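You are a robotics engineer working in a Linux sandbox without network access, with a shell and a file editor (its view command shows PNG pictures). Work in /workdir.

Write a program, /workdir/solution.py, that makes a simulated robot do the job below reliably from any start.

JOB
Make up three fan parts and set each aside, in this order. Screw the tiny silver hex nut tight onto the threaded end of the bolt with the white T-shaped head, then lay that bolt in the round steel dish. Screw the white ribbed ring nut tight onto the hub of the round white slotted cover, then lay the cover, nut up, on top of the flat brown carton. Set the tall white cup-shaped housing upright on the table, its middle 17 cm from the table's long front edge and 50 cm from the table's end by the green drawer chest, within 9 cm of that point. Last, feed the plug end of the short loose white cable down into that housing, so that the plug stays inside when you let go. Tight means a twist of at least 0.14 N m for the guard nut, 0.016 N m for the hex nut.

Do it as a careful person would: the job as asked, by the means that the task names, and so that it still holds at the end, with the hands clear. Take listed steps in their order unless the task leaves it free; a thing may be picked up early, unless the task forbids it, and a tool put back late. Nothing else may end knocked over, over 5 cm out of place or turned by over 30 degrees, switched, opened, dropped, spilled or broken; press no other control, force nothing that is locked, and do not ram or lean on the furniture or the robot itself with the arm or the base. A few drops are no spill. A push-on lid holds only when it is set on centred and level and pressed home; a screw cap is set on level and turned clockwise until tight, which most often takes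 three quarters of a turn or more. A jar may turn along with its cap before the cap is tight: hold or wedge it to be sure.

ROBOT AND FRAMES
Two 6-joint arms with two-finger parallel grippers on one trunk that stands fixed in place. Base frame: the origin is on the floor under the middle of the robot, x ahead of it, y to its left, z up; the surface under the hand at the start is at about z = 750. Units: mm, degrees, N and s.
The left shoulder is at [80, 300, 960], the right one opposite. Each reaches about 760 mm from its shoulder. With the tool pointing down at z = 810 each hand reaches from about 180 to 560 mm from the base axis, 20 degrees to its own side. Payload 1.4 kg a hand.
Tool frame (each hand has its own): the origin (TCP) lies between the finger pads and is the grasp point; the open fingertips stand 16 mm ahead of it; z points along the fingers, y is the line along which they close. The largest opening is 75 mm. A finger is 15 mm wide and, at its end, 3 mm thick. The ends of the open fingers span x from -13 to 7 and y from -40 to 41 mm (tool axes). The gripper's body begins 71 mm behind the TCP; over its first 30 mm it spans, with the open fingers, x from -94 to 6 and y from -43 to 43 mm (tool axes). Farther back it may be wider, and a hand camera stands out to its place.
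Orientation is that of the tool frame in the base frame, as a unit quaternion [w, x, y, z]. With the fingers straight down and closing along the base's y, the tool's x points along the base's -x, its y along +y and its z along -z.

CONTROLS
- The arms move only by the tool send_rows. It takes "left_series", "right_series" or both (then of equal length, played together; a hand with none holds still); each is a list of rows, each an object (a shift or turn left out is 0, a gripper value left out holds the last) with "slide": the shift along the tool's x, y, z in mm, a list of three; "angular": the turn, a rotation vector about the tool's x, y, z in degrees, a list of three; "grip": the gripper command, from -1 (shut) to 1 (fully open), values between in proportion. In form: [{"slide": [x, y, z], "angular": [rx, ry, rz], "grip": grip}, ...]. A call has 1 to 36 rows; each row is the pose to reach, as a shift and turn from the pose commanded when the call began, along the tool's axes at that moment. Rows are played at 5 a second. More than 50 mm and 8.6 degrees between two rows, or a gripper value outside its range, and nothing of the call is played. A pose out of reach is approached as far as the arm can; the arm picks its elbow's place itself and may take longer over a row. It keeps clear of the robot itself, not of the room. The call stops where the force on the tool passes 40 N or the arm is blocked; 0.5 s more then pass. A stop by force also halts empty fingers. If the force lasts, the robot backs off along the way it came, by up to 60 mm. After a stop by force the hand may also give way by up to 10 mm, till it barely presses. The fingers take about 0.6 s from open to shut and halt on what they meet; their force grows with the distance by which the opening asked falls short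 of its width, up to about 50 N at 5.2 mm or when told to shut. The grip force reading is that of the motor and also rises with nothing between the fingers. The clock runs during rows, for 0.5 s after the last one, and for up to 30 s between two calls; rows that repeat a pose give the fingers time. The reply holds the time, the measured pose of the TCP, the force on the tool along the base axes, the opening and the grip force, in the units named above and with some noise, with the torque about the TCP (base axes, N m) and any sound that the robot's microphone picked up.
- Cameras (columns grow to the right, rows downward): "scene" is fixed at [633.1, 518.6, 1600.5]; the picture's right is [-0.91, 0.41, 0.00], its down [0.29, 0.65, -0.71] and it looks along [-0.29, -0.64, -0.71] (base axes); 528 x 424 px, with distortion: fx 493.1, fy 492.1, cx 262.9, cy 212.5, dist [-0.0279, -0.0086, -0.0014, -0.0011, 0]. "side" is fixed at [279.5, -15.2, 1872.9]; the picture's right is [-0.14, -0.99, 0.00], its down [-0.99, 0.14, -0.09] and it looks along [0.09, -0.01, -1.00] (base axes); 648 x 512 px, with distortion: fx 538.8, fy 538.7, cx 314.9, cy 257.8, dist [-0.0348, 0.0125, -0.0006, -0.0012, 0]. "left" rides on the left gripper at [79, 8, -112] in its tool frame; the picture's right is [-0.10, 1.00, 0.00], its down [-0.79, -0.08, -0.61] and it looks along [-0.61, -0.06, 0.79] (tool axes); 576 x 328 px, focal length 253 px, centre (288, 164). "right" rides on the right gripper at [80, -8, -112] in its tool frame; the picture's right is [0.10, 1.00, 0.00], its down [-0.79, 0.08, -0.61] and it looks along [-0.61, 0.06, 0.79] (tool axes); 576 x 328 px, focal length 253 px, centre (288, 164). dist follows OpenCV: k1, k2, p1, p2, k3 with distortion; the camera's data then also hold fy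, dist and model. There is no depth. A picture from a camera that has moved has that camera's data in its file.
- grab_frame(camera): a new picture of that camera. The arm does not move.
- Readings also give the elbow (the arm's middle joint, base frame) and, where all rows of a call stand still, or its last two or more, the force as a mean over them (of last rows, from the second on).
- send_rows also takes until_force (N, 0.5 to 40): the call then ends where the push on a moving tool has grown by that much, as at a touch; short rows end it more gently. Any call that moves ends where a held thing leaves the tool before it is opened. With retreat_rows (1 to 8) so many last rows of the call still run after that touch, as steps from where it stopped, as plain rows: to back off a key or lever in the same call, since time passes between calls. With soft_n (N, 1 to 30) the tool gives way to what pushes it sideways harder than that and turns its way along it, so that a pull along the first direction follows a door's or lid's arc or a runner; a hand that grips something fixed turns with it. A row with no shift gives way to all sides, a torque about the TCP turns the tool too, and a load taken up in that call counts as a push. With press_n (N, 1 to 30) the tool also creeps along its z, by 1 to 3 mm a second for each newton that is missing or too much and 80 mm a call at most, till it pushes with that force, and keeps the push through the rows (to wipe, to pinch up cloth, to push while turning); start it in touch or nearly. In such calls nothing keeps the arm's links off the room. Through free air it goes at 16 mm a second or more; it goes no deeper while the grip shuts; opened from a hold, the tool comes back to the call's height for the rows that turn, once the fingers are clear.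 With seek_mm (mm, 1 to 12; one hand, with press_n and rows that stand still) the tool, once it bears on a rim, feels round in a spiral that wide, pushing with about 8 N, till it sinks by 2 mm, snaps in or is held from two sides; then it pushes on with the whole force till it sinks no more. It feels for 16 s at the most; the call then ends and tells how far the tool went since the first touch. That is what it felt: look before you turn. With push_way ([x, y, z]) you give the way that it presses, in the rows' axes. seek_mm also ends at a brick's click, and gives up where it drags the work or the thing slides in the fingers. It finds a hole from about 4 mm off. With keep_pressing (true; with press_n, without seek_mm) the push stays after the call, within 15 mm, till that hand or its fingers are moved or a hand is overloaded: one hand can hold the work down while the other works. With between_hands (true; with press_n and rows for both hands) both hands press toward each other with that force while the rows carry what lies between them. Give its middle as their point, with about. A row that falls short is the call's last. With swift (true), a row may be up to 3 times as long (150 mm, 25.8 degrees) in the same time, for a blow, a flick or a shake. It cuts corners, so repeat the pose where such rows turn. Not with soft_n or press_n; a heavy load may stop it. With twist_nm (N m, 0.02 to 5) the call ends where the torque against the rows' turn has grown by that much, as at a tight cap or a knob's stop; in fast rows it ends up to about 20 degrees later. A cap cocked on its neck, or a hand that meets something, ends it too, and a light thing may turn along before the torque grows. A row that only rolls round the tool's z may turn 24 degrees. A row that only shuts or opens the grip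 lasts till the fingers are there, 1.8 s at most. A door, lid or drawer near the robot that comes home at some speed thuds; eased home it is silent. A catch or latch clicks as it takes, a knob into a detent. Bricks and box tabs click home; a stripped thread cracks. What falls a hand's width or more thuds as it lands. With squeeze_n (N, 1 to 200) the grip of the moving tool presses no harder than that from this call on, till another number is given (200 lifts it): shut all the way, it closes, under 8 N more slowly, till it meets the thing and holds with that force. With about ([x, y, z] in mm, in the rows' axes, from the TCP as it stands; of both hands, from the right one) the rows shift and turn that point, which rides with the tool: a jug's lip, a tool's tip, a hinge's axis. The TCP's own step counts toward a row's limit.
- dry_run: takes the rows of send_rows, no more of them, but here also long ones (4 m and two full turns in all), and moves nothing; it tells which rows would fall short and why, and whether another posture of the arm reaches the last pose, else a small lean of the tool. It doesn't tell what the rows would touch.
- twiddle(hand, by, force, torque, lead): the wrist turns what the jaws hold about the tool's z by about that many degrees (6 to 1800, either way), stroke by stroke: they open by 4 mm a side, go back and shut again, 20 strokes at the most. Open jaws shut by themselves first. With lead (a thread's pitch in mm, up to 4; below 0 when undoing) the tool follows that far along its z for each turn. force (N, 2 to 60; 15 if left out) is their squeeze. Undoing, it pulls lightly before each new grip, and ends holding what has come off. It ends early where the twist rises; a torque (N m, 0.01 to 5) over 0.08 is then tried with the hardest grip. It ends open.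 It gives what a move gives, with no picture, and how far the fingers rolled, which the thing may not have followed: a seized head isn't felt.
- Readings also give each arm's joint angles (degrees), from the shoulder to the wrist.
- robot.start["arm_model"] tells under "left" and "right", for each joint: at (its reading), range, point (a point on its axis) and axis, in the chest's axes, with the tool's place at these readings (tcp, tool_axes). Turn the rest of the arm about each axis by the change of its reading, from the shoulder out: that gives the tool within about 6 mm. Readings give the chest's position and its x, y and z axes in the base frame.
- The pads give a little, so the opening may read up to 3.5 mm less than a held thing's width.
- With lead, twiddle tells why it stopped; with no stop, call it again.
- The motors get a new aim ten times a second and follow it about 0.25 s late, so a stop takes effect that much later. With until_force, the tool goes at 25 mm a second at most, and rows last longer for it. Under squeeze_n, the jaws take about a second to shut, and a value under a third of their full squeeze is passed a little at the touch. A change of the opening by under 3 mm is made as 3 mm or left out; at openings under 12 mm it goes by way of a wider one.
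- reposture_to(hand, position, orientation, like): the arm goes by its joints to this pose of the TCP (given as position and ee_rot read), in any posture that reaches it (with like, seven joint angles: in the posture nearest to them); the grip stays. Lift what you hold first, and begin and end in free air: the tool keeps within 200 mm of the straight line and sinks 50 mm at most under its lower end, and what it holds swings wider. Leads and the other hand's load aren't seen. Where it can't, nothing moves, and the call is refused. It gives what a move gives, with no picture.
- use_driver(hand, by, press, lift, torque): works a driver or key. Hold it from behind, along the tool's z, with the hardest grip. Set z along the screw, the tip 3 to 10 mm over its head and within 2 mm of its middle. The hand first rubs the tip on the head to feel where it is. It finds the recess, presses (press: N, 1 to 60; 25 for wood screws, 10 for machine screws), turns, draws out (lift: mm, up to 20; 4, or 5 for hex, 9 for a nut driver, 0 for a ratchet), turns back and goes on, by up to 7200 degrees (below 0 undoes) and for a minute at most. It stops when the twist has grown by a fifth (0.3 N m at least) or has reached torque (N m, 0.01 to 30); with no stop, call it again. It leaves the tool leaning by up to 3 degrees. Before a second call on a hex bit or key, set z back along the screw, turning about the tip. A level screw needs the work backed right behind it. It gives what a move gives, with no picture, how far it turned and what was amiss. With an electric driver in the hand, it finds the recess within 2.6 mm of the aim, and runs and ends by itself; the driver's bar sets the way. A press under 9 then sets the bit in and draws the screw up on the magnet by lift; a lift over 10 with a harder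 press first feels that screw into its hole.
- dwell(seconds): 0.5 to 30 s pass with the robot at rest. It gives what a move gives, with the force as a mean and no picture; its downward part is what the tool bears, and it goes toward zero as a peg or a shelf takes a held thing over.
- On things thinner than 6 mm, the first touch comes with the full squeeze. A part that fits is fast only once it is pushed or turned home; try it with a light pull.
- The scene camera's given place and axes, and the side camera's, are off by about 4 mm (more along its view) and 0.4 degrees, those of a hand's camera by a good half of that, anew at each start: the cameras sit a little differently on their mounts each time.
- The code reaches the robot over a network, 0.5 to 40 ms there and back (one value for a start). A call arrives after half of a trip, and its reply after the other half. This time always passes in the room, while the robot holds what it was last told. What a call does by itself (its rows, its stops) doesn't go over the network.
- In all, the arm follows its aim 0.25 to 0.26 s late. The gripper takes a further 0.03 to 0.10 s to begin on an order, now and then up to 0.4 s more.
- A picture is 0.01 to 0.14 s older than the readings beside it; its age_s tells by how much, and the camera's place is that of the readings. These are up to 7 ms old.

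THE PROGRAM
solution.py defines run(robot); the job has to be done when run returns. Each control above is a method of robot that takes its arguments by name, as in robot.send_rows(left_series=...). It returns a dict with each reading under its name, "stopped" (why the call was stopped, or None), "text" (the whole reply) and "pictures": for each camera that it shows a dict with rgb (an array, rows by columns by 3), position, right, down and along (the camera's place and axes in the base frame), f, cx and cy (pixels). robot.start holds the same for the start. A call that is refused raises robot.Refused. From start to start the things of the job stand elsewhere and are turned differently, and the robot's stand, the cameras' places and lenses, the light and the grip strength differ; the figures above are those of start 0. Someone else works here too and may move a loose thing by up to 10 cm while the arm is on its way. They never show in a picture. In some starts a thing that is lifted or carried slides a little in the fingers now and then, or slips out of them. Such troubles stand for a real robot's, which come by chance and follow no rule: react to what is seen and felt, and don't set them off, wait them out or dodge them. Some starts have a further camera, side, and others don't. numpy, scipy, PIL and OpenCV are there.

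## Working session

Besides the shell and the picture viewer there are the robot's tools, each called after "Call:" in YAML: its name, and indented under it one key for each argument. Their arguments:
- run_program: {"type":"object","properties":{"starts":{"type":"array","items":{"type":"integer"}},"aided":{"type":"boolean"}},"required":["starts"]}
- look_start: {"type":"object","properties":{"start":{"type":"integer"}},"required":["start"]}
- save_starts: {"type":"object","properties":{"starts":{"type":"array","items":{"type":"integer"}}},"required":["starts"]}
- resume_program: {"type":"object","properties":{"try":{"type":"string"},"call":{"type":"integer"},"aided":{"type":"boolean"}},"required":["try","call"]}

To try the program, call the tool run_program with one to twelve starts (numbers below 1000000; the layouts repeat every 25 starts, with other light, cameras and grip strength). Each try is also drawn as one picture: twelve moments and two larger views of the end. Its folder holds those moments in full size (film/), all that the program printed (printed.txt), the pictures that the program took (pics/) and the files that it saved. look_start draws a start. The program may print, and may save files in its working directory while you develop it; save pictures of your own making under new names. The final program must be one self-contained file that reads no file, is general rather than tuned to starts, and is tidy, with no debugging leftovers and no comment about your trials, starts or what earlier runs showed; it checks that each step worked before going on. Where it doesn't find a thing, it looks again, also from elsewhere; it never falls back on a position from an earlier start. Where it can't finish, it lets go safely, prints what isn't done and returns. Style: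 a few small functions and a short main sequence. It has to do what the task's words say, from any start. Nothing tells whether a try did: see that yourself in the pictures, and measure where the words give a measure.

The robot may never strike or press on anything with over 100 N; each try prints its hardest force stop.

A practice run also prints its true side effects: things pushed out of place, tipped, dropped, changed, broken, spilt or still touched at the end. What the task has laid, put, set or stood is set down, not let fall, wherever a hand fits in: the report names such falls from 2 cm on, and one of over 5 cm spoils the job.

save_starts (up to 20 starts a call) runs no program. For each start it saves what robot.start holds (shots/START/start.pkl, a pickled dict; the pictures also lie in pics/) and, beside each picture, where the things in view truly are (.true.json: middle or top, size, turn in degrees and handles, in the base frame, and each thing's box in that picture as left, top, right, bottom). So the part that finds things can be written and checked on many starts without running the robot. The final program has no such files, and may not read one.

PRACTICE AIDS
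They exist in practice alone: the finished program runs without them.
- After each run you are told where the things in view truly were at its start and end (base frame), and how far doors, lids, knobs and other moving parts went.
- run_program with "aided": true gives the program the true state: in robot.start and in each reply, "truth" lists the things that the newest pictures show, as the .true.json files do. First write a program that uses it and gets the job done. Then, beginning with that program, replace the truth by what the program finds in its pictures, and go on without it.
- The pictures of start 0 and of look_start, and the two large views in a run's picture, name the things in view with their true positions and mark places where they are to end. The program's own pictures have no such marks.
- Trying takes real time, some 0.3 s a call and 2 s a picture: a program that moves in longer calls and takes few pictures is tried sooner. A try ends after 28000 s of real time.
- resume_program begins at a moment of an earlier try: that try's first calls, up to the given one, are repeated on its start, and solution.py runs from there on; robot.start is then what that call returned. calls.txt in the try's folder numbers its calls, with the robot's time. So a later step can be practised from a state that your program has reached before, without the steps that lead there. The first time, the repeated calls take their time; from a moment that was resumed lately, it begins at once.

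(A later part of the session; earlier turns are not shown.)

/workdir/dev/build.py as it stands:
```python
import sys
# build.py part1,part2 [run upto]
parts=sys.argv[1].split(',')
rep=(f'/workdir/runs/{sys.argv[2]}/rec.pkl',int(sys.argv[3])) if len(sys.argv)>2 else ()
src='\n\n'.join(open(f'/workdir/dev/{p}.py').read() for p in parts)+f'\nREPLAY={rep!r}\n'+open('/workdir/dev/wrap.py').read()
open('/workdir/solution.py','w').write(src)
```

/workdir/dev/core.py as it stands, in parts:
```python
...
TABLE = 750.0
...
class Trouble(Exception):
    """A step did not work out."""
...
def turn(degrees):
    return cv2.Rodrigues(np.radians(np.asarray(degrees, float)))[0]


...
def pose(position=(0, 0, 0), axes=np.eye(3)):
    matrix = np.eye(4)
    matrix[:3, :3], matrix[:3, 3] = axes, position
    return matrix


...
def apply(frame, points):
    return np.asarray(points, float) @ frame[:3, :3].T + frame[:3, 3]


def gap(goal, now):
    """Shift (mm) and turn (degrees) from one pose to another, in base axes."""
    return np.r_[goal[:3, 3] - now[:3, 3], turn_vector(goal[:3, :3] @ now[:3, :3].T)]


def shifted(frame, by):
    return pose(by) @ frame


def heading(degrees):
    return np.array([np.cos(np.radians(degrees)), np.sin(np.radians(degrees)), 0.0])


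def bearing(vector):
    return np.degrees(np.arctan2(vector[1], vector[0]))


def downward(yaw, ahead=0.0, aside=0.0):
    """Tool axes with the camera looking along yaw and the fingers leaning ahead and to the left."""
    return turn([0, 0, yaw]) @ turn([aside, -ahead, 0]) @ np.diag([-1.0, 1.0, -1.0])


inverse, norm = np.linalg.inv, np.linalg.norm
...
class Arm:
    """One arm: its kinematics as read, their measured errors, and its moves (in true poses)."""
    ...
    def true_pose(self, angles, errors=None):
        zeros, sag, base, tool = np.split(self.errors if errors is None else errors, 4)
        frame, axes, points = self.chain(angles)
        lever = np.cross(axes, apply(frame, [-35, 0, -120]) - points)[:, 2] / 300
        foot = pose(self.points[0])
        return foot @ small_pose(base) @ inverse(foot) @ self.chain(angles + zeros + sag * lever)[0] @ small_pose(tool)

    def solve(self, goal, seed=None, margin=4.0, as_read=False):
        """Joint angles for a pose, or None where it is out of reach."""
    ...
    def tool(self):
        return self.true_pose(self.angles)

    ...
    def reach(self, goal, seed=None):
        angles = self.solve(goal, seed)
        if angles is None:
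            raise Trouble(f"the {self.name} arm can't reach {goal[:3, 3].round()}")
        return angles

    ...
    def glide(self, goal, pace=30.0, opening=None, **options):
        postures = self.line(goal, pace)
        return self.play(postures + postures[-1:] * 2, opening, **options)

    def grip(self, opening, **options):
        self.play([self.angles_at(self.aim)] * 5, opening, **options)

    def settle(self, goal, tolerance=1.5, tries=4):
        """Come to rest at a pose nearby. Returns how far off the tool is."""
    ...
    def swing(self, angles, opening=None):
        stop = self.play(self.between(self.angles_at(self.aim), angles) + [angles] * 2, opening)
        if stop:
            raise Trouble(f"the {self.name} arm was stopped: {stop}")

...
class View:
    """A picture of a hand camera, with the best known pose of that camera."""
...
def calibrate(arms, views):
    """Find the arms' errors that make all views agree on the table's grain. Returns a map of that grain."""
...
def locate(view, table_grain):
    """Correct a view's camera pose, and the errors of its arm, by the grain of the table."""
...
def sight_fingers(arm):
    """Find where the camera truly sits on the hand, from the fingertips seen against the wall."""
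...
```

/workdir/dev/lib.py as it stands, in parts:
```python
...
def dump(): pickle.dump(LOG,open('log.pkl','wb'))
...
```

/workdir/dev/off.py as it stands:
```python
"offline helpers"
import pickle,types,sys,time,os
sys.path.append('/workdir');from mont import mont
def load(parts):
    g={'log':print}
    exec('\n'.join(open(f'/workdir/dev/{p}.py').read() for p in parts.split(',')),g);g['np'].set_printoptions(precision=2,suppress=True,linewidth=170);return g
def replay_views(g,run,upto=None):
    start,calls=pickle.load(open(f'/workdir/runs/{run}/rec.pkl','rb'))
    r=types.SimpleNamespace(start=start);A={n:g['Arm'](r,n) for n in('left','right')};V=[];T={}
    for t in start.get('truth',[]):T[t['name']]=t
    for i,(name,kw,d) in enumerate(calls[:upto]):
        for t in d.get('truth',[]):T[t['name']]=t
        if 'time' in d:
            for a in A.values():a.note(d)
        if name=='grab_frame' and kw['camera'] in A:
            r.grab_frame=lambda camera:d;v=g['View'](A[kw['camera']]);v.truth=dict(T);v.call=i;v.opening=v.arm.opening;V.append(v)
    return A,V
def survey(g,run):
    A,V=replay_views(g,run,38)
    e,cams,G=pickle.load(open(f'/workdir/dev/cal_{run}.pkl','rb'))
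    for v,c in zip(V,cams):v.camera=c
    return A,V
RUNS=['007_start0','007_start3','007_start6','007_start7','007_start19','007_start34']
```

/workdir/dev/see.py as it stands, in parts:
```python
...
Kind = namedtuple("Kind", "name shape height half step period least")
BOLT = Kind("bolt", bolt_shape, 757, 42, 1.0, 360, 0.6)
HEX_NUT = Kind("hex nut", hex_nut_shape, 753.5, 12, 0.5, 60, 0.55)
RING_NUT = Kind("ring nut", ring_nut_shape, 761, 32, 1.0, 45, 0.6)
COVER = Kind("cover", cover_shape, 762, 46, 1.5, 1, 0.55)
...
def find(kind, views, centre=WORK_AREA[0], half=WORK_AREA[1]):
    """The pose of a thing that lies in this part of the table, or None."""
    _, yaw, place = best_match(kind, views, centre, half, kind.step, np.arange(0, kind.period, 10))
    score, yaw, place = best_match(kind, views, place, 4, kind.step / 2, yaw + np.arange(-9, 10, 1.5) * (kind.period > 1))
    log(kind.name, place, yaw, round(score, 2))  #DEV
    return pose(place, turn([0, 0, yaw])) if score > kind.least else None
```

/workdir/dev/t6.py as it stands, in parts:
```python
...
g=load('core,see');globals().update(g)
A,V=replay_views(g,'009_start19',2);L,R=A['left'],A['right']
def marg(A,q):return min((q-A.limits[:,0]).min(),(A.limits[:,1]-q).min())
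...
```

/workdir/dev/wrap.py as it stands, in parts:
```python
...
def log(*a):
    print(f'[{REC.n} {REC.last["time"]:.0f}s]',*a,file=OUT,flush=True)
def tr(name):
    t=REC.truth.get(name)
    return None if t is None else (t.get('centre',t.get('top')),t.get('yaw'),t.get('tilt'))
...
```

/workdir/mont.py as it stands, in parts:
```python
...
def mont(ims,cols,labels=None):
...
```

```bash
cd /workdir/dev; d=$(ls ../runs | tail -1); sed -n '/^.277/,$p' ../runs/$d/out.txt | cut -c1-200 | sed -E 's/^\[[0-9]+ [0-9]+s\]  +(-?[0-9.]+)/ @\1/' | tr '\n' '~' | sed 's/~ @/ @/g' | tr '~' '\n'
```

```text
[277 689s] back [0.83 0.28 8.34] -93 L [-0.44  4.11 -6.33] 25.2 0.0 M -0.017 17.8 -44.0 27.0 {}
[278 691s] shut [1.33 0.04 8.19] -93 L [-0.15  4.2  -6.34] 9.9 59.2 M -0.025 17.6 -44.0 27.0 {}
[279 692s] -89 [2.62 0.78 8.36] -90 L [-0.93  3.83 -6.44] 9.9 59.2 M -0.203 17.8 -47.0 27.0 {} @0.106 -0.11
[280 694s] -85 [3.19 0.89 8.21] -86 L [-1.31  3.53 -6.26] 9.9 59.5 M -0.371 17.7 -49.0 27.0 {} @0.245 0.11
[281 695s] -81 [3.89 0.72 8.51] -83 L [-1.98  3.33 -6.86] 9.9 59.4 M -0.452 16.6 -51.0 26.0 {} @0.307 0.29
[282 696s] -77 [4.56 0.9  8.93] -79 L [-2.53  3.46 -7.01] 10.2 58.5 M -0.416 17.8 -50.0 26.0 {} @0.306 0.44
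[283 698s] -73 [4.59 0.42 8.85] -75 L [-2.63  3.46 -7.01] 10.5 59.9 M -0.354 17.8 -49.0 26.0 {} @0.279 0.44
[284 699s] -69 [ 5.05 -0.06  8.91] -71 L [-2.63  3.38 -7.  ] 10.9 58.9 M -0.278 16.9 -48.0 26.0 {} @0.27 0.52
[285 700s] -65 [ 4.92 -0.52  8.74] -66 L [-2.35  3.58 -6.89] 10.9 59.4 M -0.178 17.0 -47.0 26.0 {} @0.185 0.3
[286 702s] -61 [ 4.63 -0.87  8.64] -62 L [-2.04  3.46 -7.11] 10.9 59.2 M -0.146 16.6 -46.0 26.0 {} @0.129 0.22
[287 703s] -57 [ 4.74 -0.48  8.77] -57 L [-1.97  3.49 -6.97] 10.9 58.8 M -0.06 16.6 -44.0 26.0 {} @0.077 0.12
[288 705s] -53 [3.05 0.03 8.56] -53 L [-1.07  4.03 -6.99] 9.5 59.3 M -0.042 16.9 -24.0 27.0 {} @0.052 -0.14
[289 706s] -49 [3.17 0.27 8.42] -50 L [-1.07  3.93 -6.99] 9.5 59.1 M -0.064 16.9 -28.0 27.0 {} @0.032 -0.14
[290 707s] -40 [3.07 0.72 8.42] -41 L [-1.1   4.   -6.83] 9.5 59.2 M -0.123 16.9 -37.0 27.0 {} @0.062 -0.07
[291 709s] -30 [3.17 1.   8.43] -31 L [-1.09  3.99 -6.85] 9.5 59.1 M -0.197 16.9 -46.0 27.0 {} @0.142 -0.01
[292 710s] -20 [4.61 1.63 8.22] -23 L [-1.86  3.4  -6.69] 9.9 58.9 M -0.474 16.6 -51.0 27.0 {} @0.303 0.34
[293 711s] -10 [4.44 2.21 8.39] -12 L [-2.64  3.17 -6.92] 10.5 59.7 M -0.303 16.9 -48.0 26.0 {} @0.297 0.36
[294 713s] 0 [3.26 2.35 8.16] -1 L [-2.18  3.32 -6.67] 10.9 59.1 M -0.066 17.0 -46.0 26.0 {} @0.148 0.29
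[295 714s] 10 [0.34 1.99 7.42] 9 L [-1.21  3.53 -6.36] 9.9 59.1 M -0.05 16.6 -25.0 27.0 {} @0.047 0.11
[296 715s] 20 [0.23 1.82 7.35] 19 L [-0.84  3.65 -6.14] 9.9 59.1 M -0.091 16.6 -35.0 27.0 {} @0.014 -0.08
[297 717s] 30 [-0.18  1.49  7.09] 29 L [-0.67  3.59 -5.63] 9.9 59.1 M -0.123 17.7 -45.0 27.0 {} @0.061 -0.05
[298 718s] 40 [1.61 2.18 7.79] 37 L [-1.99  3.12 -6.4 ] 9.9 58.9 M -0.445 17.8 -51.0 27.0 {} @0.303 0.29
[299 719s] 50 [1.81 1.33 8.88] 48 L [-2.52  3.48 -7.09] 10.5 59.4 M -0.304 17.8 -49.0 26.0 {} @0.202 0.52
[300 721s] 60 [ 1.36 -0.1   9.03] 59 L [-2.43  3.57 -7.1 ] 10.9 59.0 M -0.092 17.8 -46.0 26.0 {} @0.094 0.36
```

```bash
cd /workdir/dev
cat an5.py | head -50; python3 -c "
import pickle
d=pickle.load(open('ba_004_start0.pkl','rb'));print(type(d),len(d),type(d[0]) if not isinstance(d,dict) else d.keys())"
```

```text
from an2 import *
import warnings;warnings.simplefilter('ignore')
V,C,Rc,cnt,M,off=pickle.load(open('ba_004_start5.pkl','rb'))
def st(x,y,z,h,res):
    S=[]
    for d,c,R in zip(V,C,Rc):
        o,u,v=ortho(d['rgb'].astype('f4').mean(2),c,R,x0=x-h,x1=x+h,y0=y-h,y1=y+h,res=res,z=z)
        m=cv2.remap(GM,u.astype('f4'),v.astype('f4'),cv2.INTER_NEAREST)>0
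        S.append(np.where(m,o,np.nan))
    im=cv2.cvtColor(np.uint8(np.clip(np.nan_to_num(np.nanmedian(S,0)),0,255)),8)
    n=len(im);step=10 if h<50 else 20
    for k in np.arange(-h//step*step,h,step):
        p=int((k+h)/res);cv2.line(im,(p,0),(p,6+6*(k==0)),(0,255,255));cv2.line(im,(0,p),(6+6*(k==0),p),(0,255,255))
    return im
L=[(360,89,z,35,.2) for z in(756,760,763)]+[(440,-2,z,35,.2) for z in (753,764)]+[(403,-136,z,70,.4) for z in(754,758,762,772,780)]+[(620,48,z,70,.4) for z in(752,770)]+[(596,-174,z,87.5,.5) for z in(890,897,904)]
cv2.imwrite('../v/a.png',mont([st(*l) for l in L],5,[l[2] for l in L]))
<class 'tuple'> 6 <class 'list'>
```

```bash
cd /workdir/dev; sed -i 's/bolt_shape, 757/bolt_shape, 761/; s/hex_nut_shape, 753.5/hex_nut_shape, 754.7/; s/ring_nut_shape, 761/ring_nut_shape, 763.5/' see.py
cat > e9.py <<'E'
SURVEY=[(300,300,965,0,0,0),(250,330,965,-85,0,0),(330,130,965,-90,0,10),(260,110,965,-10,0,0),(340,160,965,60,0,-10),(430,140,965,10,15,-15),(420,330,965,-80,0,20),(200,150,965,-40,0,10),
 (300,130,965,-30,0,40),(300,200,965,-30,0,-40),(400,60,965,-120,0,50),(400,60,965,45,0,-50),(220,100,955,-60,-15,0),(400,200,1040,-15,25,0)]
def park(A): A.swing(A.reach(pose([230,A.side*420,965],downward(A.side*30))))
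def begin(robot):
    L,R=Arm(robot,'left'),Arm(robot,'right');V=[]
    for A in (L,R):
        A.swing(A.reach(shifted(A.tool,[0,0,80])))
        A.swing(A.reach(pose([480,A.side*300,1000],downward(0,60))))
        sight_fingers(A);park(A)
    for A in (R,L):
        s=A.side
        for x,y,z,yaw,ah,asd in SURVEY:
            q=A.solve(pose([x,s*y,z],downward(s*yaw,ah,s*asd)))
            if q is None: log('unreach',x,y,z);continue
            A.swing(q);V.append(View(A))
        park(A)
    t=time.time();G=calibrate([L,R],V);log(time.time()-t)
    for A in (L,R): log(A.errors[6:12],A.errors[12:15],A.errors[18:24],np.std([gap(c,A.true_pose(q)@A.mount) for q,c in A.fixes],0))
    return L,R,V,G
def yaw_of(T): return bearing(T[:3,0])
def look(A,G,kind,T,grasp,h=45):
    for k in range(3):
        g=grasp(T);A.swing(A.reach(shifted(g,[0,0,h])));v=View(A);c=v.camera;ok=locate(v,G);log('loc',ok,gap(v.camera,c))
        N=find(kind,[v],T[:3,3],110)
        if N is None: raise Trouble('lost')
        d=norm(gap(N,T)[:3]);T=N
        if d<6:return T
def run(robot):
    L,R,V,G=begin(robot)
    B,N=find(BOLT,V),find(HEX_NUT,V)
    gb=lambda T:pose([*T[:2,3],TABLE+16+2],downward(yaw_of(T)))@pose([-2,0,0])
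    L.swing(L.reach(shifted(gb(B),[0,0,130])))
    B=look(L,G,BOLT,B,gb,65)
    L.grip(52);log('settle',L.settle(shifted(gb(B),[0,0,4])))
    L.glide(shifted(gb(B),[0,0,-4]),3)
    L.grip(0);View(L);log('bolt',L.opening,gap(gb(B),L.tool),tr('wing bolt'));Bin=inverse(L.tool)@B
    c=lambda:apply(L.tool@Bin,[14.5,0,-6]);off=c()-tr('wing bolt')[0];log(off)
    L.glide(shifted(gb(B),[0,0,120]))
    L.swing(L.reach(pose([300,200,940],downward(-50,30))));View(L);log('err',c()-off-tr('wing bolt')[0])
    def gn(T):
        y=yaw_of(T);y=30+(y+30-30+30)%60-30
        return pose([*T[:2,3],TABLE+16],downward(y))@pose([-2.5,0,0])
    R.swing(R.reach(shifted(gn(N),[0,0,130])))
    N=look(R,G,HEX_NUT,N,gn,30)
    R.grip(26);log('settle',R.settle(shifted(gn(N),[0,0,3]),1.2))
    for dz in(-5,-9,-13):
        log(R.glide(shifted(gn(N),[0,0,dz]),3),gap(gn(N),R.tool),R.force)
    R.grip(0);v=View(R);log('nut',R.opening,gap(gn(N),R.tool));locate(v,G);log('nut',gap(gn(N),R.tool))
    M=find(HEX_NUT,[v],N[:3,3],10)
    R.glide(shifted(gn(N),[0,0,100]));View(R)
    R.swing(R.reach(pose([270,-200,965],downward(35))))
    HL=pose([260,-120,880],downward(-64,80))
    L.swing(L.reach(HL));View(L);log('err',c()-off-tr('wing bolt')[0],tr('wing bolt'))
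    tip=apply(L.tool@Bin,[36,0,-8]);ax=L.tool[:3,:3]@[-.9945,0,.1045]
    def nutpose(h,roll=0,tip=tip,N=(2.5,0,16)):
        z=-ax;x=-heading(42);x=x-z*(x@z);x/=norm(x)
        return pose(tip+ax*h,np.c_[x,np.cross(z,x),z]@turn([0,0,roll]))@inverse(pose(N))
    W=[]
    for r in(0,45,90,-45):
        R.swing(R.reach(nutpose(24,r)));W+=[View(L),View(R)];log(tr('hex nut'))
    pickle.dump(([(v.rgb,v.camera,v.focal,v.centre) for v in W],R.mount,L.mount,tip,ax),open('v.pkl','wb'))
E
python3 build.py core,see,e9; python3 - <<'E'
from off import *
g=load('core,see,e9');globals().update(g)
A,V=replay_views(g,'009_start19',2);L=A['left']
for x,y,z,yaw,ah,asd in SURVEY[8:]:print(L.solve(pose([x,y,z],downward(yaw,ah,asd))))
E
```

```text
None
None
[ 45.93  -1.63 129.52   3.23 102.14 -79.6 ]
[ 22.94  -0.08 127.72   4.52  73.28  75.4 ]
[53.53 19.9  91.22 83.8  91.67 -6.25]
[16.55  5.71 85.71 63.59 90.66  1.4 ]
```

```bash
cd /workdir/dev; sed -i 's/(300,130,965,-30,0,40),(300,200,965,-30,0,-40)/(280,200,920,-25,0,35),(250,130,920,-40,0,-35)/' e9.py; python3 build.py core,see,e9; python3 - <<'E'
from off import *
g=load('core,see,e9');globals().update(g)
A,V=replay_views(g,'009_start19',2);L=A['left']
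for x,y,z,yaw,ah,asd in SURVEY[8:10]:print(L.solve(pose([x,y,z],downward(yaw,ah,asd))))
E
```

```text
[ 43.07  13.12 111.15  67.99 123.05  21.73]
[ 23.74  15.   108.68  67.41  56.59 -19.59]
```

Call:
run_program:
  starts: [0,5,10,23]
  aided: true

```text
start 0: the program ran to its end; ended at 202 s after 118 calls; force stops 0; side effects: wing bolt is still touched; tilt nut is still touched; picture: runs/021_start0/film.png
truly, at the start (base frame, mm): wing bolt middle [310.0, 41.0, 755.0], turned 0.0 degrees; steel screw dish top [570.0, 0.0, 751.0], turned -90.0 degrees; front cover middle [343.0, -184.0, 765.0], turned -136.0 degrees; flat carton middle [350.0, 190.0, 775.0], turned 0.0 degrees; motor cowl middle [546.0, -222.0, 831.0], turned -150.0 degrees; table's front leaf top [310.0, -30.0, 750.0], turned -90.0 degrees; cable plug middle [387.0, -392.0, 753.0], turned 80.0 degrees; white cable middle [393.0, -294.0, 752.0]; insulating tape middle [490.0, 310.0, 759.0], turned -90.0 degrees; pliers middle [301.0, 362.0, 758.0], turned 0.0 degrees; paint brush middle [560.0, 405.0, 757.0], turned 7.0 degrees; crank wheel middle [309.0, -532.0, 785.0], turned to 0.0 degrees (shut 0.0, open 360.0); hex nut middle [310.0, -70.0, 753.0], turned -90.0 degrees; guard nut middle [390.0, -50.0, 757.0], turned -90.0 degrees; fan motor middle [313.0, -573.0, 789.0], turned -90.0 degrees; swing knob middle [617.0, -489.0, 758.0], turned -113.0 degrees
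truly, at the end (base frame, mm): wing bolt middle [290.0, -133.0, 892.0], turned 24.0 degrees; steel screw dish top [570.0, 0.0, 751.0], turned -90.0 degrees; front cover middle [343.0, -184.0, 765.0], turned -136.0 degrees; flat carton middle [350.0, 190.0, 775.0], turned 0.0 degrees; motor cowl middle [546.0, -222.0, 831.0], turned -150.0 degrees; table's front leaf top [310.0, -30.0, 750.0], turned -90.0 degrees; cable plug middle [387.0, -392.0, 753.0], turned 80.0 degrees; hex nut middle [290.0, -150.0, 931.0], turned -3.0 degrees; guard nut middle [390.0, -50.0, 757.0], turned -90.0 degrees; white cable middle [393.0, -294.0, 752.0]; steel screw dish middle [570.0, 0.0, 760.0], turned -90.0 degrees; crank wheel middle [309.0, -532.0, 785.0], turned to 0.0 degrees (shut 0.0, open 360.0)
truly, parts that move: crank wheel turns from 0 (shut) to 360 (open) degrees: 0 at the start, 0 to 0 on the way, 0 at the end; motor shaft turns from 0 (shut) to 360 (open) degrees: -0.1 at the start, -0.1 to -0.1 on the way, -0.1 at the end

start 5: the program ran to its end; ended at 213 s after 120 calls; force stops 0; side effects: wing bolt is still touched; tilt nut is still touched; picture: runs/021_start5/film.png
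truly, at the start (base frame, mm): wing bolt middle [360.0, 91.0, 755.0], turned 0.0 degrees; steel screw dish top [620.0, 50.0, 751.0], turned -90.0 degrees; front cover middle [401.0, -139.0, 765.0], turned -110.0 degrees; flat carton middle [400.0, 240.0, 775.0], turned 0.0 degrees; motor cowl middle [596.0, -172.0, 831.0], turned -150.0 degrees; table's front leaf top [360.0, 20.0, 750.0], turned -90.0 degrees; cable plug middle [279.0, -165.0, 753.0], turned 116.0 degrees; pliers middle [351.0, 412.0, 758.0], turned 0.0 degrees; insulating tape middle [540.0, 360.0, 759.0], turned -90.0 degrees; crank wheel middle [359.0, -482.0, 785.0], turned to 0.0 degrees (shut 0.0, open 360.0); fan motor middle [363.0, -523.0, 789.0], turned -90.0 degrees; paint brush middle [610.0, 455.0, 757.0], turned 7.0 degrees; white cable middle [226.0, -84.0, 743.0]; swing knob middle [667.0, -439.0, 758.0], turned -113.0 degrees; guard nut middle [440.0, 0.0, 757.0], turned -90.0 degrees; motor shaft middle [400.0, -634.0, 789.0], turned to -0.1 degrees (shut 0.0, open 360.0)
truly, at the end (base frame, mm): wing bolt middle [272.0, -136.0, 894.0], turned 25.0 degrees; steel screw dish top [620.0, 50.0, 751.0], turned -90.0 degrees; front cover middle [401.0, -139.0, 765.0], turned -110.0 degrees; flat carton middle [400.0, 240.0, 775.0], turned 0.0 degrees; motor cowl middle [596.0, -172.0, 831.0], turned -150.0 degrees; table's front leaf top [360.0, 20.0, 750.0], turned -90.0 degrees; cable plug middle [279.0, -165.0, 753.0], turned 116.0 degrees; hex nut middle [274.0, -150.0, 939.0], turned -34.0 degrees; white cable middle [226.0, -84.0, 743.0]; guard nut middle [440.0, 0.0, 757.0], turned -90.0 degrees; crank wheel middle [359.0, -482.0, 785.0], turned to 0.0 degrees (shut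 0.0, open 360.0); steel screw dish middle [620.0, 50.0, 760.0], turned -90.0 degrees; fan motor middle [363.0, -523.0, 789.0], turned -90.0 degrees; white motor lead middle [330.0, -554.0, 762.0]
truly, parts that move: crank wheel turns from 0 (shut) to 360 (open) degrees: 0 at the start, 0 to 0 on the way, 0 at the end; motor shaft turns from 0 (shut) to 360 (open) degrees: -0.1 at the start, -0.1 to -0.1 on the way, -0.1 at the end

start 10: the program ran to its end; ended at 200 s after 116 calls; force stops 0; side effects: wing bolt is still touched; tilt nut is still touched; picture: runs/021_start10/film.png
truly, at the start (base frame, mm): wing bolt middle [360.0, 41.0, 755.0], turned 0.0 degrees; steel screw dish top [620.0, 0.0, 751.0], turned -90.0 degrees; front cover middle [313.0, -215.0, 765.0], turned -103.0 degrees; flat carton middle [400.0, 190.0, 775.0], turned 0.0 degrees; motor cowl middle [596.0, -222.0, 831.0], turned -150.0 degrees; table's front leaf top [360.0, -30.0, 750.0], turned -90.0 degrees; cable plug middle [444.0, -388.0, 753.0], turned 104.0 degrees; white cable middle [410.0, -296.0, 752.0]; pliers middle [351.0, 362.0, 758.0], turned 0.0 degrees; insulating tape middle [540.0, 310.0, 759.0], turned -90.0 degrees; crank wheel middle [359.0, -532.0, 785.0], turned to 0.0 degrees (shut 0.0, open 360.0); hex nut middle [360.0, -70.0, 753.0], turned -90.0 degrees; paint brush middle [610.0, 405.0, 757.0], turned 7.0 degrees; guard nut middle [440.0, -50.0, 757.0], turned -90.0 degrees; fan motor middle [363.0, -573.0, 789.0], turned -90.0 degrees; swing knob middle [667.0, -489.0, 758.0], turned -113.0 degrees
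truly, at the end (base frame, mm): wing bolt middle [270.0, -133.0, 893.0], turned 26.0 degrees; steel screw dish top [620.0, 0.0, 751.0], turned -90.0 degrees; front cover middle [313.0, -215.0, 765.0], turned -103.0 degrees; flat carton middle [400.0, 190.0, 775.0], turned 0.0 degrees; motor cowl middle [596.0, -222.0, 831.0], turned -150.0 degrees; table's front leaf top [360.0, -30.0, 750.0], turned -90.0 degrees; cable plug middle [444.0, -388.0, 753.0], turned 104.0 degrees; hex nut middle [269.0, -148.0, 937.0], turned -3.0 degrees; guard nut middle [440.0, -50.0, 757.0], turned -90.0 degrees; white cable middle [410.0, -296.0, 752.0]; steel screw dish middle [620.0, 0.0, 760.0], turned -90.0 degrees; crank wheel middle [359.0, -532.0, 785.0], turned to 0.0 degrees (shut 0.0, open 360.0)
truly, parts that move: crank wheel turns from 0 (shut) to 360 (open) degrees: 0 at the start, 0 to 0 on the way, 0 at the end; motor shaft turns from 0 (shut) to 360 (open) degrees: -0.1 at the start, -0.1 to -0.1 on the way, -0.1 at the end

start 23: the program ran to its end; ended at 200 s after 117 calls; force stops 0; side effects: wing bolt is still touched; tilt nut is still touched; picture: runs/021_start23/film.png
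truly, at the start (base frame, mm): wing bolt middle [410.0, 41.0, 755.0], turned 0.0 degrees; steel screw dish top [670.0, 0.0, 751.0], turned -90.0 degrees; front cover middle [381.0, -221.0, 765.0], turned -151.0 degrees; flat carton middle [450.0, 190.0, 775.0], turned 0.0 degrees; motor cowl middle [646.0, -222.0, 831.0], turned -150.0 degrees; table's front leaf top [410.0, -30.0, 750.0], turned -90.0 degrees; cable plug middle [448.0, -332.0, 753.0], turned 4.0 degrees; pliers middle [401.0, 362.0, 758.0], turned 0.0 degrees; white cable middle [544.0, -315.0, 752.0]; insulating tape middle [590.0, 310.0, 759.0], turned -90.0 degrees; crank wheel middle [409.0, -532.0, 785.0], turned to 0.0 degrees (shut 0.0, open 360.0); hex nut middle [410.0, -70.0, 753.0], turned -90.0 degrees; guard nut middle [490.0, -50.0, 757.0], turned -90.0 degrees; fan motor middle [413.0, -573.0, 789.0], turned -90.0 degrees; paint brush middle [660.0, 405.0, 757.0], turned 7.0 degrees; white motor lead middle [380.0, -604.0, 762.0]
truly, at the end (base frame, mm): wing bolt middle [266.0, -143.0, 889.0], turned 25.0 degrees; steel screw dish top [670.0, 0.0, 751.0], turned -90.0 degrees; front cover middle [381.0, -221.0, 765.0], turned -151.0 degrees; flat carton middle [450.0, 190.0, 775.0], turned 0.0 degrees; motor cowl middle [646.0, -222.0, 831.0], turned -150.0 degrees; table's front leaf top [410.0, -30.0, 750.0], turned -90.0 degrees; cable plug middle [448.0, -332.0, 753.0], turned 4.0 degrees; hex nut middle [266.0, -159.0, 934.0], turned -34.0 degrees; guard nut middle [490.0, -50.0, 757.0], turned -90.0 degrees; white cable middle [544.0, -315.0, 752.0]; crank wheel middle [409.0, -532.0, 785.0], turned to 0.0 degrees (shut 0.0, open 360.0); steel screw dish middle [670.0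, 0.0, 760.0], turned -90.0 degrees
truly, parts that move: crank wheel turns from 0 (shut) to 360 (open) degrees: 0 at the start, 0 to 0 on the way, 0 at the end; motor shaft turns from 0 (shut) to 360 (open) degrees: -0.1 at the start, -0.1 to -0.1 on the way, -0.1 at the end
```

```bash
cd /workdir/dev; for d in $(ls ../runs | tail -4); do echo $d; grep -v mount ../runs/$d/out.txt | cut -c1-230; done
```

```text
021_start0
[78 117s] 29.049171686172485
[78 117s] [ 0.   -0.49  0.08 -1.99 -2.5  -0.34] [-3.88 -2.03 -7.04] [-2.04  0.05 -1.54  0.42 -0.08  0.  ] [0.35 0.6  0.29 0.09 0.1  0.12]
[78 117s] [ 0.   -0.11 -0.27 -1.6  -1.99 -0.31] [ 3.88  2.03 -9.36] [-2.44  0.38 -2.08 -0.22  0.27 -0.  ] [0.64 0.56 0.58 0.08 0.09 0.15]
[78 117s] bolt [287.32  53.32 761.  ] 268.5 0.95
[78 117s] hex nut [288.46 -72.09 754.7 ] 0.0 0.99
[81 148s] loc True [-0.82  0.93  0.82  0.15 -0.03 -0.  ]
[81 148s] bolt [288.43  53.05 761.  ] 270.0 0.64
[85 160s] settle 0.9706946164543879
[88 163s] bolt 32.0 [-2.08  2.47  0.87  0.43  0.45 -0.03] ([313.0, 41.0, 755.0], -2.0, 95)
[88 163s] [-24.57  -2.45   0.  ]
[91 168s] err [-1.21 -0.93 -2.85]
[94 173s] loc True [ 0.01 -2.17  0.85 -0.22  0.17 -0.  ]
[94 173s] hex nut [288.47 -72.44 754.7 ] 30.0 0.84
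[96 179s] settle 0.522439737395777
[97 180s] None [-2.39 -2.    0.52 -0.17  0.55  0.19] [-0.6 -0.8  3.4]
[98 182s] None [-2.21 -2.36  0.92 -0.16  0.56  0.19] [ 0.  -0.7  5.4]
[99 183s] None [-2.75 -1.82  1.52 -0.29  0.54  0.19] [-1.9 -1.7  7.8]
[101 185s] nut 11.2 [-3.13 -2.06  1.62 -0.41  0.42  0.2 ]
[101 185s] nut [-3.18 -2.31  0.86 -0.5   0.35  0.16]
[101 185s] hex nut [288.02 -69.99 754.7 ] 30.0 0.59
[106 192s] err [-0.69  1.98 -3.63] ([290.0, -133.0, 893.0], 24.0, 16)
[109 194s] ([289.0, -150.0, 937.0], -48.0, 15)
[112 196s] ([288.0, -143.0, 939.0], -93.0, 16)
[115 198s] ([290.0, -140.0, 937.0], -138.0, 17)
[118 202s] ([290.0, -150.0, 931.0], -3.0, 15)
021_start10
[78 119s] 37.13841462135315
[78 119s] [ 0.   -0.15 -0.34 -1.46 -2.65 -0.27] [-9.   -7.91 -1.64] [-1.59  0.85 -1.    0.02  0.18 -0.  ] [0.37 0.47 0.42 0.1  0.06 0.13]
[78 119s] [ 0.   -0.28 -0.21 -1.83 -2.22 -0.38] [ 9.    7.91 -7.93] [-0.23  0.25 -2.24 -0.04 -0.15 -0.  ] [0.33 0.45 0.48 0.09 0.07 0.13]
[78 119s] bolt [357.99  53.44 761.  ] 267.0 0.96
[78 119s] hex nut [358.9  -72.37 754.7 ] 3.0 0.98
[81 150s] loc True [-1.4   1.12 -0.39  0.25  0.01  0.01]
[81 150s] bolt [358.98  52.81 761.  ] 270.0 0.8
[83 156s] settle 0.1828250336834366
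[86 160s] bolt 31.9 [-1.68  1.73 -0.55  0.39  0.36  0.06] ([361.0, 41.0, 755.0], -1.0, 96)
[86 160s] [-2.02 -2.69  0.  ]
[89 164s] err [-0.93 -0.91 -3.72]
[92 169s] loc True [-0.8  -0.89  0.3  -0.15  0.18  0.01]
[92 169s] hex nut [358.77 -72.51 754.7 ] 30.0 0.88
[94 176s] settle 0.9578108677326812
[95 178s] None [-0.87 -1.42  0.15 -0.09  0.32 -0.06] [-0.6 -1.   2.4]
[96 179s] None [-0.87 -1.41  0.44 -0.09  0.32 -0.06] [-0.3 -0.2  4.6]
[97 180s] None [-0.67 -1.31  0.44 -0.09  0.32 -0.06] [-1.  -0.1  6.5]
[99 182s] nut 11.2 [-0.88 -1.11  0.51  0.03  0.42 -0.18]
[99 182s] nut [-1.19 -0.64 -0.3   0.08  0.41 -0.16]
[99 182s] hex nut [358.82 -71.4  754.7 ] 30.0 0.42
[104 190s] err [-1.82  1.45 -2.22] ([270.0, -134.0, 894.0], 26.0, 16)
[107 191s] ([268.0, -150.0, 940.0], -49.0, 15)
[110 193s] ([271.0, -144.0, 941.0], -94.0, 16)
[113 196s] ([271.0, -144.0, 940.0], -139.0, 16)
[116 200s] ([269.0, -148.0, 937.0], -3.0, 15)
021_start23
[78 118s] 29.6574604511261
[78 118s] [ 0.   -0.56 -0.5  -0.74 -1.75 -0.38] [ 0.18 -3.7  -5.98] [-1.89  1.52 -2.46  0.02  0.25 -0.  ] [0.48 0.46 0.52 0.09 0.09 0.13]
[78 118s] [ 0.   -0.17  0.01 -1.75 -2.22 -0.3 ] [-0.18  3.7  -4.31] [-0.81  0.33 -2.32 -0.11  0.11 -0.  ] [0.36 0.52 0.57 0.1  0.06 0.12]
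[78 118s] bolt [406.78  61.79 761.  ] 267.0 0.95
[78 118s] hex nut [409.28 -63.7  754.7 ] 57.5 0.96
[81 148s] loc True [-2.06  2.03  0.49  0.04 -0.08  0.1 ]
[81 148s] bolt [407.61  61.33 761.  ] 271.5 0.82
[83 154s] settle 1.1110887604097215
[86 157s] bolt 31.7 [-2.51  1.7  -0.92  0.21  0.34  0.12] ([411.0, 41.0, 755.0], -1.0, 96)
[86 157s] [-3.01  5.83  0.  ]
[89 162s] err [-2.8  -2.7  -3.61]
[92 167s] loc True [-1.35 -1.44  0.11 -0.2   0.23 -0.06]
[92 167s] hex nut [409.   -63.88 754.7 ] 0.0 0.87
[95 176s] settle 1.0974817367514
[96 178s] None [-2.22 -1.69 -1.44 -0.24  0.4  -0.11] [-1.  -0.4  2. ]
[97 179s] None [-2.9  -1.88  0.74 -0.27  0.51 -0.12] [1.2 1.5 3.3]
[98 180s] None [-2.9  -1.97  0.94 -0.27  0.51 -0.12] [-0.7  0.5  4.4]
[100 182s] nut 9.6 [-2.57 -3.56  0.92 -0.44  0.7  -0.12]
[100 182s] nut [-2.61 -3.12  0.53 -0.46  0.72 -0.09]
[100 182s] hex nut [408.71 -62.74 754.7 ] 30.0 0.58
[105 190s] err [ 1.28 -0.49 -0.79] ([266.0, -143.0, 890.0], 25.0, 16)
[108 191s] ([266.0, -159.0, 938.0], -79.0, 15)
[111 193s] ([267.0, -154.0, 940.0], -124.0, 16)
[114 195s] ([267.0, -153.0, 938.0], -168.0, 17)
[117 200s] ([266.0, -159.0, 934.0], -34.0, 15)
021_start5
[78 120s] 32.656376361846924
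[78 120s] [ 0.   -0.34 -0.17 -1.65 -2.04 -0.22] [ 4.85 -1.89 -7.1 ] [-1.98 -1.06 -1.69 -0.09  0.09 -0.  ] [0.35 0.51 0.5  0.08 0.1  0.16]
[78 120s] [ 0.   -0.26 -0.05 -1.76 -2.03 -0.38] [-4.85  1.89 -5.73] [-2.56  0.17 -1.84  0.22  0.09  0.  ] [0.45 0.54 0.6  0.09 0.08 0.14]
[78 120s] bolt [351.77 105.49 761.  ] 267.0 0.95
[78 120s] hex nut [353.57 -19.63 754.7 ] 4.0 0.97
[81 150s] loc True [-1.02  1.64  0.14  0.05 -0.03  0.16]
[81 150s] bolt [353.   105.39 761.  ] 270.0 0.77
[84 160s] settle 1.2857719062361241
[87 163s] bolt 31.8 [-1.9   1.26  0.18  0.33  0.46  0.13] ([363.0, 91.0, 755.0], -2.0, 96)
[87 163s] [-10.    -0.11   0.  ]
[90 167s] err [ 0.07 -1.74 -3.11]
[93 173s] loc True [-1.   -1.88 -0.05 -0.3   0.06 -0.07]
[93 173s] hex nut [353.43 -19.7  754.7 ] 0.0 0.9
[98 189s] settle 3.372153241464836
[99 190s] None [-0.52 -0.74  0.7  -0.2   0.37 -0.13] [ 0.5 -0.4  2.3]
[100 192s] None [-0.72 -0.63  1.1  -0.2   0.37 -0.1 ] [-1.9 -1.5  2.8]
[101 193s] None [-0.53 -0.84  1.31 -0.17  0.26 -0.13] [-2.7 -3.1  3.7]
[103 195s] nut 9.7 [-1.73 -1.07  1.1  -0.09  0.4  -0.24]
[103 195s] nut [-1.65 -1.06  0.42 -0.12  0.39 -0.25]
[103 195s] hex nut [353.96 -19.24 754.7 ] 30.0 0.56
[108 203s] err [ 1.06  4.75 -0.91] ([272.0, -137.0, 894.0], 25.0, 16)
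[111 204s] ([273.0, -151.0, 942.0], -80.0, 15)
[114 207s] ([273.0, -145.0, 943.0], -124.0, 16)
[117 209s] ([274.0, -141.0, 942.0], -168.0, 16)
[120 213s] ([274.0, -150.0, 939.0], -34.0, 15)
```

```bash
cd /workdir/dev
cat > t8.py <<'E'
from off import *
g=load('core,see');globals().update(g)
ims=[]
for s in(0,5,10,23):
    V,mR,mL,tip,ax=pickle.load(open(f'../runs/021_start{s}/v.pkl','rb'))
    for k in(0,1,3,5,7):
        rgb,C,f,c=V[k];y0=140 if k==0 else 75
        im=cv2.resize(rgb[y0:y0+80,253:323,::-1],None,fx=4,fy=4,interpolation=cv2.INTER_CUBIC);im=np.uint8(255*(im/255)**.7)
        for p in(tip,tip-28*ax):
            q=apply(inverse(C),p);q=(c+f*q[:2]/q[2]-[253,y0]+.5)*4-.5;cv2.circle(im,tuple(int(a) for a in q),2,(0,0,255),-1)
        ims.append(im)
cv2.imwrite('../v/a.png',mont(ims,5))
E
python3 t8.py
```

```text
(no output)
```

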